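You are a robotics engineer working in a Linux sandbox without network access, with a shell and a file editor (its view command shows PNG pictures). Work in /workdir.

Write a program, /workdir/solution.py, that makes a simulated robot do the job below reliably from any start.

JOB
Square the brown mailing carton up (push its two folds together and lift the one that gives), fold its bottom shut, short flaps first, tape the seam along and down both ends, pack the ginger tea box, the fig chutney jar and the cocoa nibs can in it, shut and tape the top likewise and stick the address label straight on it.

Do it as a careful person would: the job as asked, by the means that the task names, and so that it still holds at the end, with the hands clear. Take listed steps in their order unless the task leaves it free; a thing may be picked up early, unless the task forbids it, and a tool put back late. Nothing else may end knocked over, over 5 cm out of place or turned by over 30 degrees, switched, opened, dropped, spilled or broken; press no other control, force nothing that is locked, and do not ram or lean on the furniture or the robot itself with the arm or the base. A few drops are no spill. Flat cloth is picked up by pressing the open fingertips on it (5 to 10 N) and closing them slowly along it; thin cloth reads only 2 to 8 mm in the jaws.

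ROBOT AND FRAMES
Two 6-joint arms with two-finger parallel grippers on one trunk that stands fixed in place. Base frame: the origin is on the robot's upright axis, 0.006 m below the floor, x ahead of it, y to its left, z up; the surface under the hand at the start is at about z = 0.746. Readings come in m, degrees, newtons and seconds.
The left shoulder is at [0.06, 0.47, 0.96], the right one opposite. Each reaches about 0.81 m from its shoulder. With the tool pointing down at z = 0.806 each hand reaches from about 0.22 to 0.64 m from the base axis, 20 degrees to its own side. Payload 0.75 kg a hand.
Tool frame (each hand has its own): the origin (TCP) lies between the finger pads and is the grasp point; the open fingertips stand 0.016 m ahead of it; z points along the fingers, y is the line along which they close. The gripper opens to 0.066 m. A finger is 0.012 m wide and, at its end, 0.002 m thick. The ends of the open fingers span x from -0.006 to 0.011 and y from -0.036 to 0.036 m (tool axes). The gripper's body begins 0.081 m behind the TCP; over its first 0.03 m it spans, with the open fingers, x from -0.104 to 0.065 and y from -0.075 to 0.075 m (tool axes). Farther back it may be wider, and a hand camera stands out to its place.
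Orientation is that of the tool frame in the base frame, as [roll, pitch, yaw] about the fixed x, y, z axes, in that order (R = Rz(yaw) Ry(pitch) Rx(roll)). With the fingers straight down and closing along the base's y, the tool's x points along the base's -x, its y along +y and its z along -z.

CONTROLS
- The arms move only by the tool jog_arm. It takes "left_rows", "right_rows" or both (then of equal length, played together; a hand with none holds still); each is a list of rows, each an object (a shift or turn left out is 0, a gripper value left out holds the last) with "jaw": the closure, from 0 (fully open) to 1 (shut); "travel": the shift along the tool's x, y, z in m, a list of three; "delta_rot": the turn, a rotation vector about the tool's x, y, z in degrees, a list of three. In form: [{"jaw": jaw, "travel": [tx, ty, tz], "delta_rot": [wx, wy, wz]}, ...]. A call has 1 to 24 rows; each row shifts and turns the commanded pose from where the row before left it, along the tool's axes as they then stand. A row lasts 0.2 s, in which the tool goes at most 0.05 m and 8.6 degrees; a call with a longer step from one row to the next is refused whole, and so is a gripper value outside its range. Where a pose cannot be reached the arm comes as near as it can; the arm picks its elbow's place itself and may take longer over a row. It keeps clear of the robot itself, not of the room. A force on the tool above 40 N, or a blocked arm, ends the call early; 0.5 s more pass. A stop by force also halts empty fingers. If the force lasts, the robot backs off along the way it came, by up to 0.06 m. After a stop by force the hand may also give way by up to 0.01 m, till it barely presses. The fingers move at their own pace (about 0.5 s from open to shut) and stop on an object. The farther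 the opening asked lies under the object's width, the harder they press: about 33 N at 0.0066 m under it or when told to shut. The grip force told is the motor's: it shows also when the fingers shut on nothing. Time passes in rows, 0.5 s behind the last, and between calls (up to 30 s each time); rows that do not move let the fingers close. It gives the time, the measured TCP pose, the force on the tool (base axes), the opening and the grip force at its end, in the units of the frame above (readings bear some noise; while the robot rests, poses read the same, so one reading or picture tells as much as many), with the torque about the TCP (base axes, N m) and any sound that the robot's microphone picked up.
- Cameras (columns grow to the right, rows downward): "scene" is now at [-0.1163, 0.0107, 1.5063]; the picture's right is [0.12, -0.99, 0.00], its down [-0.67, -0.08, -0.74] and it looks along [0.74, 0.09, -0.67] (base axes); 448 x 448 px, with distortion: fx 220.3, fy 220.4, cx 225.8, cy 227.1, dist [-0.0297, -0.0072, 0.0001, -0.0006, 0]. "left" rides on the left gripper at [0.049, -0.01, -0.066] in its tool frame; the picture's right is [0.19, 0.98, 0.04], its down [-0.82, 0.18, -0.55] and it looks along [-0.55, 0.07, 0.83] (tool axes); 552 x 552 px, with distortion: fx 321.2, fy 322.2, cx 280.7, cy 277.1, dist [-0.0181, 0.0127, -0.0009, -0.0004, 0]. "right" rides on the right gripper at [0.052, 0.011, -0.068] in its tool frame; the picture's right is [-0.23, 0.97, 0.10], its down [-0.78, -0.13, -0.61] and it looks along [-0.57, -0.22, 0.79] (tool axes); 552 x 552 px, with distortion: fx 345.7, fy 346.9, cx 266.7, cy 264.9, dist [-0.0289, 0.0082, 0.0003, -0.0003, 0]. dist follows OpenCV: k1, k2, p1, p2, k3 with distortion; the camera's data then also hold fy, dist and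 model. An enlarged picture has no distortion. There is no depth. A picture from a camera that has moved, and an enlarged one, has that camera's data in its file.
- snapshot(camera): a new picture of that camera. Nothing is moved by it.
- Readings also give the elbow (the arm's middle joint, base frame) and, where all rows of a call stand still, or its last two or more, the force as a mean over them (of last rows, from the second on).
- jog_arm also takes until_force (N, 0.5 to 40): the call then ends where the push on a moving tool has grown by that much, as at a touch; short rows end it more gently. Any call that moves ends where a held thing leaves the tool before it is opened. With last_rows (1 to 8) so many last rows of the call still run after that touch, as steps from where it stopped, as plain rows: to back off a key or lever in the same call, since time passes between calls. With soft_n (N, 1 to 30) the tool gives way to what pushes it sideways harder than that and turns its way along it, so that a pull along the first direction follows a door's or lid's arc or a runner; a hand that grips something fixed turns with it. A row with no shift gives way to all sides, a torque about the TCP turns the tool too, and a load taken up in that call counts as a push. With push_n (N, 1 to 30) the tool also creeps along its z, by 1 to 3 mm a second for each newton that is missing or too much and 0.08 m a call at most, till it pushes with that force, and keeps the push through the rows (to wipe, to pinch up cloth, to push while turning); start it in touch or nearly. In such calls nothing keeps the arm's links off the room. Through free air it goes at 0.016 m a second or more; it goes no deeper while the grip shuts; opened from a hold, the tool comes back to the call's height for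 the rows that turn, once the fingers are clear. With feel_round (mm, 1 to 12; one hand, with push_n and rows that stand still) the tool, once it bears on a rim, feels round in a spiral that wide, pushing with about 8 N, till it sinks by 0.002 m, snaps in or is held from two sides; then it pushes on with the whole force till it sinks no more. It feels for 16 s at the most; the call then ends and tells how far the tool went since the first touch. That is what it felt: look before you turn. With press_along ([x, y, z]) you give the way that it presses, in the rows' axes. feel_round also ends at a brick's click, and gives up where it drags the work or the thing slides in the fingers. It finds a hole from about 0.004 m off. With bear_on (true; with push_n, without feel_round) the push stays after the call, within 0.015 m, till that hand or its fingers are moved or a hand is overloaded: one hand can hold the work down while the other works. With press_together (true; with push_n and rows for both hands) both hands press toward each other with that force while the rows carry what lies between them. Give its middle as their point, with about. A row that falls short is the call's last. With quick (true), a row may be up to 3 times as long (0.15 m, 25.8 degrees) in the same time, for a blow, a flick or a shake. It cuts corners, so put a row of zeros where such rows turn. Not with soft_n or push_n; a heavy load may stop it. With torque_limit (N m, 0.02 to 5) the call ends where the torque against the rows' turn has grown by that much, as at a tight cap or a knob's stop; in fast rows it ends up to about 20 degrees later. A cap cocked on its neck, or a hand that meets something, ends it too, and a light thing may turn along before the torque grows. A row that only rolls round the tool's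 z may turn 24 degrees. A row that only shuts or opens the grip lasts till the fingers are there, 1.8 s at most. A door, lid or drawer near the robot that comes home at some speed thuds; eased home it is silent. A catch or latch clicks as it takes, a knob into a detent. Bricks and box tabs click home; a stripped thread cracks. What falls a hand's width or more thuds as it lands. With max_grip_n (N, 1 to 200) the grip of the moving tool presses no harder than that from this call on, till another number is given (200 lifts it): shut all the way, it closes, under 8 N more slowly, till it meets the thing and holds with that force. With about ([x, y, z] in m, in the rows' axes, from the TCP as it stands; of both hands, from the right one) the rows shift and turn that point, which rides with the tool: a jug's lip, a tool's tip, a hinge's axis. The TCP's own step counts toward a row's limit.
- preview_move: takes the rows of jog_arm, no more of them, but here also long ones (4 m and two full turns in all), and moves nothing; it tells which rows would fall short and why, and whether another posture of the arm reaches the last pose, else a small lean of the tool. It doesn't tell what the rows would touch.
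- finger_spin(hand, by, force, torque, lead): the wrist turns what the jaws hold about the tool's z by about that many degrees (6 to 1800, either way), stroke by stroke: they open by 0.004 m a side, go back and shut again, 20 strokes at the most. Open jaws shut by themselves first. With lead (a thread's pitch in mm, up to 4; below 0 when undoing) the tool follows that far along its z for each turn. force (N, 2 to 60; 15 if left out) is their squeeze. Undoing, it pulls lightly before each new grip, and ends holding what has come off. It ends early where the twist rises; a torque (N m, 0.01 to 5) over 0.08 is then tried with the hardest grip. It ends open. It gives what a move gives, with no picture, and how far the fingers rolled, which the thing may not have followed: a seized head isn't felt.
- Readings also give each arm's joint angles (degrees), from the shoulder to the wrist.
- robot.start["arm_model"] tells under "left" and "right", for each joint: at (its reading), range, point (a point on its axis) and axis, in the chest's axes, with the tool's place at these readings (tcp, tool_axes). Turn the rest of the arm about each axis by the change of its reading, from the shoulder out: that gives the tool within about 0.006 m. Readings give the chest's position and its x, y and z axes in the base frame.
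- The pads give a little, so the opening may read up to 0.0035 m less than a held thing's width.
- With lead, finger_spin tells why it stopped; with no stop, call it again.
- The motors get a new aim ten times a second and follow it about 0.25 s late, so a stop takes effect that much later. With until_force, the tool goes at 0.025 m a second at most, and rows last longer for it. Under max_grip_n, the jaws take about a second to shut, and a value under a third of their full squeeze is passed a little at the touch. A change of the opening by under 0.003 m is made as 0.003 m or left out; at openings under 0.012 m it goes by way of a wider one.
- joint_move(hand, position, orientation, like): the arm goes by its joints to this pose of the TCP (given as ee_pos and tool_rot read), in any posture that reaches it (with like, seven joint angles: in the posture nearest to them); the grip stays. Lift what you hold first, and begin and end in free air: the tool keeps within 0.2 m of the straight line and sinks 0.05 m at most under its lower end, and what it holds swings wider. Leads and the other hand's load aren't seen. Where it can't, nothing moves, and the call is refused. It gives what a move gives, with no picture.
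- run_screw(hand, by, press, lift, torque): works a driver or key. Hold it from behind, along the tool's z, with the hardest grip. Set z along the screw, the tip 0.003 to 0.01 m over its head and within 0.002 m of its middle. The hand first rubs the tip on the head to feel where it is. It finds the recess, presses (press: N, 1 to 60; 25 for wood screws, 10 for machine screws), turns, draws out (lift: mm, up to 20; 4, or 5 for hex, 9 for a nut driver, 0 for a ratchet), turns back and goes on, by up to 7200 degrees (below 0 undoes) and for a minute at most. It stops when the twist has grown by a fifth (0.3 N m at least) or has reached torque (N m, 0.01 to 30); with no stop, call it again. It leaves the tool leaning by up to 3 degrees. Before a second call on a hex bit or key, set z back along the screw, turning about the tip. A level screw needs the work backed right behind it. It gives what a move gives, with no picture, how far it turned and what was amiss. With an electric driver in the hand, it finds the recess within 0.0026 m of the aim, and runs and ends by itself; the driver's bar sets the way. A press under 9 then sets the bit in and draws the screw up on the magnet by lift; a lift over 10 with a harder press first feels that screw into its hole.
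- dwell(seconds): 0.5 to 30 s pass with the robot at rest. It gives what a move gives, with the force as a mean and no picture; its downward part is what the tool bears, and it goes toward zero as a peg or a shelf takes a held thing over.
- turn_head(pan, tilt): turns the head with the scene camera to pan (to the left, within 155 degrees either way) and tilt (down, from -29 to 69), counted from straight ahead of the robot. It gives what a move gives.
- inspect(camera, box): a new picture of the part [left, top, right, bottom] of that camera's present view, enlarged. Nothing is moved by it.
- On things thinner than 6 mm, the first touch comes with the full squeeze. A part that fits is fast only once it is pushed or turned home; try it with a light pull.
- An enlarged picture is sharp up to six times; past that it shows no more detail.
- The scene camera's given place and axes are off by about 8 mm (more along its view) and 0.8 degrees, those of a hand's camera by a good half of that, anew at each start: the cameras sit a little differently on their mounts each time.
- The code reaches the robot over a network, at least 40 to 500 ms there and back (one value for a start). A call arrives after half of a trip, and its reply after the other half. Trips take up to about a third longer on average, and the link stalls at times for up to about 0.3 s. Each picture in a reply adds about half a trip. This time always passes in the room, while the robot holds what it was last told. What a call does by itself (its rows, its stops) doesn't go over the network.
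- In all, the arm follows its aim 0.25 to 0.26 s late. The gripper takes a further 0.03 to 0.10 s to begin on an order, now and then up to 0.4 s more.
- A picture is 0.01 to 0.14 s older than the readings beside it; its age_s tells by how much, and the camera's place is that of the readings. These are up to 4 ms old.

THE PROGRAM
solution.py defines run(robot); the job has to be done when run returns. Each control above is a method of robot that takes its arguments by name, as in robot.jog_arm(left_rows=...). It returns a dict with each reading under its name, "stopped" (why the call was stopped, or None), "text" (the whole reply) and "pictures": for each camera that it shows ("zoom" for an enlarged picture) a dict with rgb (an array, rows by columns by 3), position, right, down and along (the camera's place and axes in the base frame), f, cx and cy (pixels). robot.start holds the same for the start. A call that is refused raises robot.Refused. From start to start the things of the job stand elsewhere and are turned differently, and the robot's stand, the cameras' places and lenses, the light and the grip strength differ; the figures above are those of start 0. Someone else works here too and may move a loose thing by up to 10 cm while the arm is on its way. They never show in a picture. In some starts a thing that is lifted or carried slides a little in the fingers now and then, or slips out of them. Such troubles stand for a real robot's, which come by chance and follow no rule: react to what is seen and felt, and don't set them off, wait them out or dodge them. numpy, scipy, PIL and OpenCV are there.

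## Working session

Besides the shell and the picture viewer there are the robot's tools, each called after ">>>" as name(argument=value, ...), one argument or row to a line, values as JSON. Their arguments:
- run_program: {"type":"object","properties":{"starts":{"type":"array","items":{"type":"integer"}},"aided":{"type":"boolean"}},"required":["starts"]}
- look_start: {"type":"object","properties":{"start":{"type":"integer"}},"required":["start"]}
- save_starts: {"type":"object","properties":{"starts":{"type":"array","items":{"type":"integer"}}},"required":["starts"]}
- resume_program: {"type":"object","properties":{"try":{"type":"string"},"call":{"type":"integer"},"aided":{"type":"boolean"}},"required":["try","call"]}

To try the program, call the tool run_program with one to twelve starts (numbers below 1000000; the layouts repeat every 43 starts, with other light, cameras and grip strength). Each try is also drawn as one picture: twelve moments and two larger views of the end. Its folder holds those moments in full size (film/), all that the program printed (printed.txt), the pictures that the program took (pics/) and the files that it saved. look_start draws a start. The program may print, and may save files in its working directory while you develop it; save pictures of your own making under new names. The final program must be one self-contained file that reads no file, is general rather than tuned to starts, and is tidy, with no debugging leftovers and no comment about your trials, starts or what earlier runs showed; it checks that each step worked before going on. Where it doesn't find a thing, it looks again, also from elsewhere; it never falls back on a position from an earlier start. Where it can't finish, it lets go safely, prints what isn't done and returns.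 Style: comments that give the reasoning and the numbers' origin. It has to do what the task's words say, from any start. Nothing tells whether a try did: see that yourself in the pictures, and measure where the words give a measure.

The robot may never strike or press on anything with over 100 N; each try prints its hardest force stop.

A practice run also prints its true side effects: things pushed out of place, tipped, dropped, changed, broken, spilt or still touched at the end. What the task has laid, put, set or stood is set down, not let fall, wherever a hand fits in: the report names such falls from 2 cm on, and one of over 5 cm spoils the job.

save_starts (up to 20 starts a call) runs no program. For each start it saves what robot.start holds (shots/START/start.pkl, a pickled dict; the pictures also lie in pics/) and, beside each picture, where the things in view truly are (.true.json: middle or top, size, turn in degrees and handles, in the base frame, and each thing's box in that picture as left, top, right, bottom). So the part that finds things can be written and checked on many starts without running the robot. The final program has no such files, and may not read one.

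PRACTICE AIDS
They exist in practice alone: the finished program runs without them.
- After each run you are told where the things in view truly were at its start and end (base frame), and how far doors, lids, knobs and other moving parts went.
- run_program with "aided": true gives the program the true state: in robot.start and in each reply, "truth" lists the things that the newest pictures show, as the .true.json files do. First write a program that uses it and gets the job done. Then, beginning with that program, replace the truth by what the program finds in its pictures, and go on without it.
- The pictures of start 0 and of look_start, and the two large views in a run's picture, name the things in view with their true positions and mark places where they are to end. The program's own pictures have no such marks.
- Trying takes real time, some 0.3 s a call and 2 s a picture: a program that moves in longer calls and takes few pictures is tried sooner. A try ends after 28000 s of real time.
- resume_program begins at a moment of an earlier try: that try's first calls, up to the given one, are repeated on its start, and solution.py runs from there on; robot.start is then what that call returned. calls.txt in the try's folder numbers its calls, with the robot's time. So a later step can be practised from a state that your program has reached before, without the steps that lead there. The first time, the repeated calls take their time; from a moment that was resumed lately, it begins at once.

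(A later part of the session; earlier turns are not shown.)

```bash
cd /workdir && ls -la . src dev tools study old && wc -l src/* dev/* tools/* study/*.py
```

```text
.:
total 104
drwxr-xr-x 12 agent agent  4096 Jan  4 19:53 .
drwxr-xr-x 22 root  root   4096 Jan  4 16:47 ..
drwxr-xr-x  2 agent agent  4096 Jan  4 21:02 __pycache__
drwxr-xr-x  2 agent agent  4096 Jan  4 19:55 dev
drwxr-xr-x  2 agent agent  4096 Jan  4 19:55 old
drwxr-xr-x  2 agent agent  4096 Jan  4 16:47 pics
drwxr-xr-x 65 agent agent  4096 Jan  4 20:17 runs
drwxr-xr-x 62 agent agent  4096 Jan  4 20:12 shots
-rw-r--r--  1 agent agent 53476 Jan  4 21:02 solution.py
drwxr-xr-x  2 agent agent  4096 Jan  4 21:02 src
drwxr-xr-x  3 agent agent  4096 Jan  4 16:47 start0
drwxr-xr-x  2 agent agent  4096 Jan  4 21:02 study
drwxr-xr-x  2 agent agent  4096 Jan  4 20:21 tools

dev:
total 16
drwxr-xr-x  2 agent agent 4096 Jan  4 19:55 .
drwxr-xr-x 12 agent agent 4096 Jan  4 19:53 ..
-rw-r--r--  1 agent agent 2320 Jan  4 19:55 collect.py
-rw-r--r--  1 agent agent 2306 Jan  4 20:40 dev.py

old:
total 136
drwxr-xr-x  2 agent agent  4096 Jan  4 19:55 .
drwxr-xr-x 12 agent agent  4096 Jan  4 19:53 ..
-rw-r--r--  1 agent agent 11919 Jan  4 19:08 base.py
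-rw-r--r--  1 agent agent  2627 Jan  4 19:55 cal_ba.py
-rw-r--r--  1 agent agent  3366 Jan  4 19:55 cal_match.py
-rw-r--r--  1 agent agent  1756 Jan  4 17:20 calib_off.py
-rw-r--r--  1 agent agent   935 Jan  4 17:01 e1.py
-rw-r--r--  1 agent agent  1700 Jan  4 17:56 e10.py
-rw-r--r--  1 agent agent   966 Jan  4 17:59 e11.py
-rw-r--r--  1 agent agent   805 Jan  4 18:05 e12.py
-rw-r--r--  1 agent agent   805 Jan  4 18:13 e13.py
-rw-r--r--  1 agent agent  1035 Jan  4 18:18 e14.py
-rw-r--r--  1 agent agent   917 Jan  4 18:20 e15.py
-rw-r--r--  1 agent agent  2254 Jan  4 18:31 e16.py
-rw-r--r--  1 agent agent  1318 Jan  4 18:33 e17.py
-rw-r--r--  1 agent agent  1360 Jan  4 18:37 e18.py
-rw-r--r--  1 agent agent   868 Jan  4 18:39 e19.py
-rw-r--r--  1 agent agent   480 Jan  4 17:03 e2.py
-rw-r--r--  1 agent agent  1375 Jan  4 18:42 e20.py
-rw-r--r--  1 agent agent   904 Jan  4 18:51 e21.py
-rw-r--r--  1 agent agent   975 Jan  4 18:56 e22.py
-rw-r--r--  1 agent agent  1016 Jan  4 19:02 e23.py
-rw-r--r--  1 agent agent  1333 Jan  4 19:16 e24.py
-rw-r--r--  1 agent agent   748 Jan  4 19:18 e25.py
-rw-r--r--  1 agent agent  1874 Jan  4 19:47 e26.py
-rw-r--r--  1 agent agent   931 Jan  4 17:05 e3.py
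-rw-r--r--  1 agent agent  1060 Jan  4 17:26 e4.py
-rw-r--r--  1 agent agent  1458 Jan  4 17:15 e5.py
-rw-r--r--  1 agent agent   941 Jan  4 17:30 e6.py
-rw-r--r--  1 agent agent   996 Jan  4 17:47 e7.py
-rw-r--r--  1 agent agent  1078 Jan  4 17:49 e8.py
-rw-r--r--  1 agent agent   898 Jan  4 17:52 e9.py

src:
total 64
drwxr-xr-x  2 agent agent  4096 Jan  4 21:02 .
drwxr-xr-x 12 agent agent  4096 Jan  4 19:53 ..
-rw-r--r--  1 agent agent  4029 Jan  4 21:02 1_geometry.py
-rw-r--r--  1 agent agent 16371 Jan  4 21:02 2_arms.py
-rw-r--r--  1 agent agent  9674 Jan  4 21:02 3_pictures.py
-rw-r--r--  1 agent agent  4876 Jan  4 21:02 4_things.py
-rw-r--r--  1 agent agent  6764 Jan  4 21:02 5_calibration.py
-rw-r--r--  1 agent agent  7128 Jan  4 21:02 6_ways.py

study:
total 20
drwxr-xr-x  2 agent agent 4096 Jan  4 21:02 .
drwxr-xr-x 12 agent agent 4096 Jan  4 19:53 ..
-rw-r--r--  1 agent agent 2263 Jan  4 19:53 design.py
-rw-r--r--  1 agent agent 3043 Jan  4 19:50 packopt.py
-rw-r--r--  1 agent agent 2576 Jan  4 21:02 spots.py

tools:
total 36
drwxr-xr-x  2 agent agent 4096 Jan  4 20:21 .
drwxr-xr-x 12 agent agent 4096 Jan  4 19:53 ..
-rwxr-xr-x  1 agent agent 4398 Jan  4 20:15 dry.py
-rw-r--r--  1 agent agent 1118 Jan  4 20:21 lab.py
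-rwxr-xr-x  1 agent agent  296 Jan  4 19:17 last.sh
-rwxr-xr-x  1 agent agent  519 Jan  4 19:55 mk.sh
-rwxr-xr-x  1 agent agent  583 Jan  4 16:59 mont.py
-rw-r--r--  1 agent agent 1378 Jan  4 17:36 plans.py
  138 src/1_geometry.py
  313 src/2_arms.py
  165 src/3_pictures.py
  124 src/4_things.py
  118 src/5_calibration.py
  146 src/6_ways.py
   30 dev/collect.py
   46 dev/dev.py
   68 tools/dry.py
   16 tools/lab.py
    3 tools/last.sh
   12 tools/mk.sh
   12 tools/mont.py
   22 tools/plans.py
   36 study/design.py
   42 study/packopt.py
   33 study/spots.py
 1324 total
```

```bash
cd /workdir && cat src/0* src/1_geometry.py src/2_arms.py
```

```text
"""Squares up a flat mailing carton, shuts and tapes its bottom, packs three goods, shuts and
tapes its top and labels it.

Lengths are in m, angles in degrees and forces in N, in the base frame unless said otherwise.
Sizes of the robot come from its description and arm model; sizes of the carton, the tape gun
and the label feeder are those of the articles, measured in calibrated pictures.

From top to bottom: geometry, the arms, pictures, finding things, calibration, the hands' poses
for each step, choosing where to work, and the job.
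"""
import functools
import itertools
from types import SimpleNamespace

import cv2
import numpy as np
from scipy.spatial.transform import Rotation


class Trouble(Exception):
    """A step cannot be done, or did not work."""


# ---------------------------------------------------------------------------------- geometry

X, Y, Z = np.eye(3)
ZERO = np.zeros(3)
norm = np.linalg.norm
ramp = np.interp


def vec(*values):
    return np.array(values, float)


def unit(v):
    return v / (norm(v, axis=-1, keepdims=True) + 1e-12)


def sin(angle):
    return np.sin(np.radians(angle))


def cos(angle):
    return np.cos(np.radians(angle))


def atan2(y, x):
    return np.degrees(np.arctan2(y, x))


def wrapped(angle, period=360):
    return (angle + period / 2) % period - period / 2


def heading(yaw):
    return np.stack([cos(yaw), sin(yaw), 0 * cos(yaw)], -1)


def turn(axis, angle):
    """The rotation about the axis 'x', 'y' or 'z'; an array of angles gives an array of them."""
    k = 'xyz'.index(axis)
    i, j = (k + 1) % 3, (k + 2) % 3
    R = np.zeros(np.shape(angle) + (3, 3))
    R[..., k, k] = 1
    R[..., i, i] = R[..., j, j] = cos(angle)
    R[..., j, i] = sin(angle)
    R[..., i, j] = -R[..., j, i]
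    return R


def twist(vector):
    return cv2.Rodrigues(np.radians(vector))[0]


def twist_of(R):
    return Rotation.from_matrix(R).as_rotvec(degrees=True)


def tool(yaw, tilt, spin=0):
    """The tool's axes with the fingers `tilt` off straight down, pointing towards `yaw`.
    Without `spin` the jaws close level and the hand's bulky side (-x) is the upper one."""
    return turn('z', yaw) @ turn('y', 180 - tilt) @ turn('z', spin)


class Pose:
    """A place `p` with axes `R`; for a hand also the force `push` that it exerts there."""

    def __init__(self, p=ZERO, R=np.eye(3), push=ZERO):
        self.p, self.R, self.push = np.asarray(p, float), R, push

    def __matmul__(self, other):
        """Carries a pose, a list of them or points from this frame into its parent."""
        if isinstance(other, Pose):
            return Pose(self.p + self.R @ other.p, self.R @ other.R, self.R @ other.push)
        if isinstance(other, list):
            return [self @ item for item in other]
        return self.p + other @ self.R.T

    def inverse(self):
        return Pose(-self.R.T @ self.p, self.R.T)

    def shifted(self, by, push=ZERO):
        return Pose(self.p + by, self.R, push)

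    def toward(self, other, shares):
        spin = twist_of(self.R.T @ other.R)
        return [Pose(self.p + (other.p - self.p) * s, self.R @ twist(spin * s),
                     self.push + (other.push - self.push) * s) for s in shares]

    @property
    def yaw(self):
        return atan2(self.R[1, 0], self.R[0, 0])


def standing(p, yaw):
    return Pose(p, turn('z', yaw))


def block(frame, low, high):
    """An obstacle between two corners given in `frame`: (pose of its middle, half sizes)."""
    return frame @ Pose(np.add(low, high) / 2), np.subtract(high, low) / 2


def distance_to(blocks, points):
    """How far each point is from the nearest block; negative inside one."""
    least = np.full(points.shape[:-1], 1.0)
    for pose, half in blocks:
        out = np.abs((points - pose.p) @ pose.R) - half
        outside = np.sqrt((np.maximum(out, 0) ** 2).sum(-1))
        least = np.minimum(least, outside + np.minimum(out.max(-1), 0))
    return least


def lattice(*axes):
    return np.array(list(itertools.product(*axes)), float)


# -------------------------------------------------------------------------------------- arms

# The chain of the arm model: the upper arm is cranked, and the three wrist axes meet in a point.
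UPPER_ARM, CRANK, FOREARM, HAND = .3058, 11.24, .3, .1998
JOINT_LOW = vec(-175, -104, 2, -175, -105, -175)
JOINT_HIGH = vec(175, 70, 160, 175, 126, 175)
# How the soft joints lag behind their motors' aim: stiffness (N m / rad), the angle that
# friction holds back, and the droop per m of lever of the arm's own weight.
STIFFNESS = vec(150, 265, 227, 78, 37, 10)
FRICTION = vec(.17, .82, .46, .27, .24, .2)
DROOP = vec(0, 2, 1.25, 5, 3, 0)

# The fingers end in an edge along the tool's x: its middle, and its corners on the hand's slim
# and bulky sides.
TIP, HEEL, TOE = vec(.003, 0, .016), vec(.009, 0, .016), vec(-.003, 0, .016)
WIDE, AMPLE = .066, .02
# The hand as balls (x, y, z, radius): the rail, the camera, the housing on the bulky side with
# its bracket, the motor. Then one finger, with y counted outwards from its pad.
HAND_BALLS = np.array([(.002, y, -.086, .027) for y in (-.055, -.028, 0, .028, .055)] + [
    (.052, 0, -.08, .022), (-.09, 0, -.118, .035), (-.045, 0, -.12, .025),
    (0, 0, -.125, .036), (0, 0, -.165, .04), (0, 0, -.2, .045)])
FINGER_BALLS = np.array([(.003, .002, .011, .005), (.003, .005, -.004, .01),
                         (.003, .009, -.025, .016), (.002, .01, -.052, .026)])
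# The robot's own plate, and the foot of each arm on it.
BODY = [block(Pose(), (-.2, -.61, .75), (.182, .61, .835))] + [
    block(Pose((.06, y, .8)), (-half, -half, 0), (half, half, height))
    for y in (.47, -.47) for half, height in ((.075, .12), (.055, .19))]


class Arm:
    """One arm: its kinematics, its bulk and what its motors were last told."""

    def __init__(self, side):
        self.side = side
        sign = 1 if side == 'left' else -1
        self.mirror = vec(-sign, 1, 1, -sign, 1, -sign)
        self.told = Pose((.06, .47 * sign, .96))
        self.shoulder = self.told       # how the arm truly stands, from the calibration
        self.offset = np.zeros(6)       # true angles less the readings, likewise
        self.seat = Pose()              # how its camera sits, likewise
        self.read = np.zeros(6)         # the last readings
        self.motors = np.zeros(6)       # the angles that the motors aim at
        self.q = np.zeros(6)            # the true angles that this is meant to give
        self.slide = np.zeros(6)        # which way each joint last moved, -1 to 1
        self.push = ZERO
        self.width = WIDE               # the jaws' opening as read
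        self.hold()

    def hold(self, balls=np.zeros((0, 4)), weight=0, middle=ZERO, point=TIP):
        """Notes what the hand carries (tool frame) and the point with which it then pushes."""
        self.load, self.weight, self.middle, self.point = balls, weight, middle, point

    def links(self, q):
        """Elbow, wrist, the tool's axes and the six joint axes, for one posture or many."""
        waist = self.shoulder.R @ turn('z', q[..., 0])
        elbow = self.shoulder.p + waist @ turn('y', q[..., 1] + CRANK) @ Z * UPPER_ARM
        fore = waist @ turn('y', q[..., 1] + q[..., 2]) @ turn('z', q[..., 3])
        R = fore @ turn('y', q[..., 4]) @ turn('z', q[..., 5])
        axes = np.stack([waist @ Z, waist @ Y, waist @ Y, fore @ Z, fore @ Y, R @ Z], -2)
        return elbow, elbow + fore @ Z * FOREARM, R, axes

    def pose_at(self, q):
        _, wrist, R, _ = self.links(q)
        return Pose(wrist + R @ Z * HAND, R)

    @property
    def aim(self):
        """Where the hand is meant to be."""
        return self.pose_at(self.q).shifted(ZERO, self.push)

    @property
    def pose(self):
        """Where the hand is."""
        return self.pose_at(self.read + self.offset)

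    def as_told(self, q):
        """The pose that the robot itself takes these angles to give."""
        return self.told @ self.shoulder.inverse() @ self.pose_at(q)

    def camera(self, told, read):
        """Where the hand's camera truly was, from its told place at these readings."""
        return self.pose_at(read + self.offset) @ self.as_told(read).inverse() @ told @ self.seat

    def travel_left(self, q):
        motors = q - self.offset
        return np.minimum(motors - JOINT_LOW, JOINT_HIGH - motors).min(-1)

    def solve(self, poses, bend):
        """The postures along a way, elbow up and with the wrist bent to the side `bend` (1 or -1).
        With them, how far the way keeps from a stretched arm, a joint's end and a straight wrist
        (where two joints whirl), on the scale of a clearance: 2 mm for a degree."""
        R = self.shoulder.R.T @ np.array([pose.R for pose in poses])
        x, y, z = (self.shoulder.inverse() @ np.array([pose.p for pose in poses]) - R[..., 2] * HAND).T
        span = np.sqrt(x * x + y * y + z * z)
        slope, waist = atan2(np.hypot(x, y), z), atan2(y, x)
        upper, lower = (np.degrees(np.arccos(np.clip((a * a + span * span - b * b) / (2 * a * span), -1, 1)))
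                        for a, b in ((UPPER_ARM, FOREARM), (FOREARM, UPPER_ARM)))
        W = turn('y', -slope - lower) @ turn('z', -waist) @ R
        q = np.column_stack([waist, slope - upper - CRANK, upper + lower + CRANK,
                             atan2(bend * W[:, 1, 2], bend * W[:, 0, 2]),
                             bend * atan2(np.hypot(W[:, 0, 2], W[:, 1, 2]), W[:, 2, 2]),
                             atan2(bend * W[:, 2, 1], -bend * W[:, 2, 0])])
        leap = np.abs(np.diff(q, axis=0)).max(initial=0)
        angle = min(self.travel_left(q).min() - 2, np.abs(q[:, 4]).min() - 4, 130 - leap)
        return q, min(.002 * angle, .595 - span.max())

    def balls(self, q, width=None, load=None):
        """Middles and radii of the balls round the load, fingers, hand, forearm and upper arm."""
        elbow, wrist, R, _ = self.links(np.atleast_2d(q))
        finger = FINGER_BALLS + vec(0, (self.width if width is None else width) / 2, 0, 0)
        hand = np.vstack([self.load if load is None else load,
                          finger, finger * vec(1, -1, 1, 1), HAND_BALLS])
        along = np.linspace(.2, 1, 5)[:, None]
        middles = [wrist[:, None] + (hand[:, :3] + Z * HAND) @ R.transpose(0, 2, 1),
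                   wrist[:, None] + (elbow - wrist)[:, None] * along,
                   elbow[:, None] + (self.shoulder.p - elbow)[:, None] * along[:3]]
        return np.concatenate(middles, 1), np.r_[hand[:, 3], np.full(8, .045)]

    def clearance(self, q, blocks, other=None, **bulk):
        """For each posture, the gap to the blocks, to the other arm and to its own links."""
        middles, radii = self.balls(q, **bulk)
        gap = (distance_to(blocks, middles) - radii).min(1)
        # The last eleven balls are the wrist and the links, of which the first four adjoin the hand.
        pairs = [(middles[:, :-11], radii[:-11], middles[:, -7:], radii[-7:] - .01)]
        if other:
            pairs.append((middles, radii, *other.balls(other.q)))
        for a, ra, b, rb in pairs:
            apart = np.sqrt(((a[:, :, None] - b[:, None]) ** 2).sum(-1)) - ra[:, None] - rb
            gap = np.minimum(gap, apart.min((1, 2)))
        return gap

    def choose(self, ways, blocks, other=None, **bulk):
        """Of several ways (lists of poses) the first with 2 cm to spare in reach and room, or else
        the one with the most: its margin, the way and its postures."""
        best = None
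        for way in ways:
            options = [self.solve(way, bend) for bend in (1, -1)]
            for path, margin in sorted(options, key=lambda option: np.abs(option[0][0] - self.q).max()):
                if best is None or margin > best.margin:
                    margin = min(margin, self.clearance(path, blocks, other, **bulk).min(), AMPLE)
                    if best is None or margin > best.margin:
                        best = SimpleNamespace(margin=margin, way=way, path=path)
            if best.margin >= AMPLE:
                break
        return best

    def lag(self, q, push):
        """By how much the joints rest short of their motors' aim."""
        elbow, wrist, R, axes = self.links(q)
        origins = np.array([self.shoulder.p, self.shoulder.p, elbow, wrist, wrist, wrist])
        torque = sum((np.cross(axes, wrist + R @ (Z * HAND + point) - origins) @ force)
                     for point, force in ((self.point, push), (self.middle, Z * self.weight)))
        lever = (np.outer([1.6, 1.6, 0, 0, 0, 0], elbow - self.shoulder.p)
                 + np.outer([1.2, 1.2, 1.2, 0, 0, 0], wrist - elbow) + R @ Z * .05)
        return (np.degrees(torque / STIFFNESS) + DROOP * (np.cross(axes, lever) @ Z)
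                + FRICTION * self.slide)

    def lead(self, q, push):
        """Notes the next posture and gives the motors' aim that makes up for the joints' lag."""
        # Friction takes its full value within a fifth of its own angle of travel.
        self.slide = np.clip(self.slide + 5 * (q - self.q) / FRICTION, -1, 1)
        self.q, self.push = q, push
        return q - self.offset + self.lag(q, push)

    def row(self, motors):
        """The jog_arm row that takes the commanded pose on to these angles."""
        step = self.pose_at(self.motors).inverse() @ self.pose_at(motors)
        self.motors = motors
        return {'travel': step.p.tolist(), 'delta_rot': twist_of(step.R).tolist()}

    def rows_between(self, a, b):
        """How many rows a step takes, a little under jog_arm's 0.05 m and 8.6 degrees each."""
        step = self.pose_at(a).inverse() @ self.pose_at(b)
        return max(norm(step.p) / .045, norm(twist_of(step.R)) / 7.8, np.abs(b - a).max() / 9)

    def restart(self):
        """After a stop, the robot commands the pose that it has measured."""
        self.motors, self.q = self.read, self.read + self.offset
        self.slide, self.push = np.zeros(6), ZERO


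class Rig:
    """Moves the two arms."""

    def __init__(self, robot):
        self.robot = robot
        self.arms = self.left, self.right = Arm('left'), Arm('right')
        self.sounds = ''
        self.dice = np.random.default_rng(0)
        self.note(robot.start)
        for arm in self.arms:
            arm.restart()

    def other(self, arm):
        return self.right if arm is self.left else self.left

    def note(self, reply):
        for arm in self.arms:
            if arm.side + '_joint angles' in reply:
                arm.read = np.delete(reply[arm.side + '_joint angles'], 2) * arm.mirror
                arm.width = reply[arm.side + '_grip_width']
        self.sounds += ''.join(line for line in reply['text'].splitlines() if 'heard' in line)
        return reply

    def call(self, control, **arguments):
        try:
            return self.note(getattr(self.robot, control)(**arguments))
        except self.robot.Refused as refusal:
            raise Trouble(f'{control} was refused: {refusal}') from None

    def anchor(self, arm):
        """Rows are relative; a joint_move on the spot makes the commanded pose a known one."""
        arm.restart()
        arm.motors = arm.lead(arm.q, ZERO)
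        pose = arm.as_told(arm.motors)
        self.call('joint_move', hand=arm.side, position=pose.p.tolist(),
                  orientation=Rotation.from_matrix(pose.R).as_euler('xyz', degrees=True).tolist(),
                  like=np.insert(arm.motors * arm.mirror, 2, 0).tolist())

    def play(self, paths, width=None):
        """Plays {arm: [(posture, push), ...]} together, an entry a row where the limits allow."""
        rows = {arm: [] for arm in paths}
        for entries in zip(*paths.values()):
            legs = [(arm, arm.motors, arm.lead(*entry)) for arm, entry in zip(paths, entries)]
            parts = 1 + int(max(arm.rows_between(a, b) for arm, a, b in legs))
            for arm, a, b in legs:
                rows[arm] += [arm.row(a + (b - a) * (k + 1) / parts) for k in range(parts)]
        if width is not None:
            for arm in paths:
                rows[arm][0]['jaw'] = float(np.clip(1 - width / WIDE, 0, 1))
        for first in range(0, max(map(len, rows.values())), 24):
            reply = self.call('jog_arm', **{arm.side + '_rows': rows[arm][first:first + 24]
                                            for arm in paths})
            if reply['stopped']:
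                for arm in paths:
                    arm.restart()
                raise Trouble(f'a move was stopped: {reply["stopped"]}')
            if 'out of reach' in reply['text']:
                for arm in paths:
                    self.anchor(arm)
                raise Trouble('a move was out of reach')

    def trace(self, ways, step=.02, width=None):
        """Takes {arm: [pose, ...]} along straight lines, in step; `step` is the way per row."""
        lines = {arm: [arm.aim] for arm in ways}
        for poses in zip(*ways.values()):
            legs = [(lines[arm][-1], pose) for arm, pose in zip(ways, poses)]
            # A turn counts like the way of a point 0.15 m out; a push grows by 3 N a row at most.
            count = 1 + int(max(max(norm(b.p - a.p) / step, norm(b.push - a.push) / 3,
                                    norm(twist_of(a.R.T @ b.R)) / min(6, 380 * step))
                                for a, b in legs))
            for arm, (a, b) in zip(ways, legs):
                lines[arm] += a.toward(b, np.arange(1, count + 1) / count)
        paths = {}
        for arm, line in lines.items():
            path, margin = arm.solve(line, np.sign(arm.q[4]))
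            if margin < -.006:
                raise Trouble(f'the {arm.side} arm cannot reach along its way')
            paths[arm] = [(q, pose.push) for q, pose in zip(path, line)][1:]
        self.play(paths, width)

    def go(self, arm, *poses, **how):
        self.trace({arm: poses}, **how)

    def both(self, pairs, **how):
        self.trace(dict(zip(self.arms, zip(*pairs))), **how)

    def jaws(self, arm, width):
        self.play({arm: [(arm.q, arm.push)]}, width)

    def route(self, arm, goal, blocks):
        """A clear path by the joints: straight, or else by way of one raised posture near each end."""
        def line(a, b):
            return np.linspace(a, b, 2 + int(np.abs((b - a) * vec(2, 2, 2, 1, 1, 1)).max() / 5))

        def gaps(path):
            return arm.clearance(path, blocks, self.other(arm))

        # Keep 2.5 cm off everything; near an end that is closer, no closer than that end.
        ends = np.array([arm.q, goal])
        end_gaps = gaps(ends) - .003

        def clear(a, b):
            path = line(a, b)
            from_ends = np.abs(path[:, None] - ends).max(-1)
            return (gaps(path) > np.minimum(.025, (end_gaps + .0007 * from_ends).min(1))).all()

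        if clear(*ends):
            return list(ends)
        exits = [[end] for end in ends]
        for spread in (6, 12, 20, 30, 45):
            for end, found in zip(ends, exits):
                for _ in range(10):
                    via = end + spread * (self.dice.normal(size=6) * vec(1, .5, .7, 1, 1, 1)
                                          - vec(0, 1, 0, 0, 0, 0))
                    if arm.travel_left(via) > 5 and via[2] > 25 and via[1] > -50 and clear(end, via):
                        found.append(via)
            ways = sorted(([arm.q, a, b, goal] for a, b in itertools.product(*exits)),
                          key=lambda way: norm(np.diff(way, axis=0), axis=1).sum())
            for way in ways[:20] + ways[20::1 + len(ways) // 40]:
                if clear(way[1], way[2]):
                    return way
        raise Trouble(f'the {arm.side} arm finds no clear way')

    def travel(self, arm, goal, blocks, width=None):
        """Takes the arm to a posture through free air, easing in and out; slower with a load."""
        corners = self.route(arm, goal, blocks)
        fine = np.vstack([np.linspace(a, b, 8) for a, b in zip(corners, corners[1:])])
        length = np.cumsum([0] + [arm.rows_between(a, b) for a, b in zip(fine, fine[1:])])
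        time = np.linspace(0, 1, 3 + int(length[-1] * (2.2 if len(arm.load) else 1.4)))[1:]
        done = (time - np.sin(2 * np.pi * time) / 20) * length[-1]
        path = np.column_stack([ramp(done, length, joint) for joint in fine.T])
        self.play({arm: [(q, ZERO) for q in path]}, width)cat: 'src/0*': No such file or directory
```

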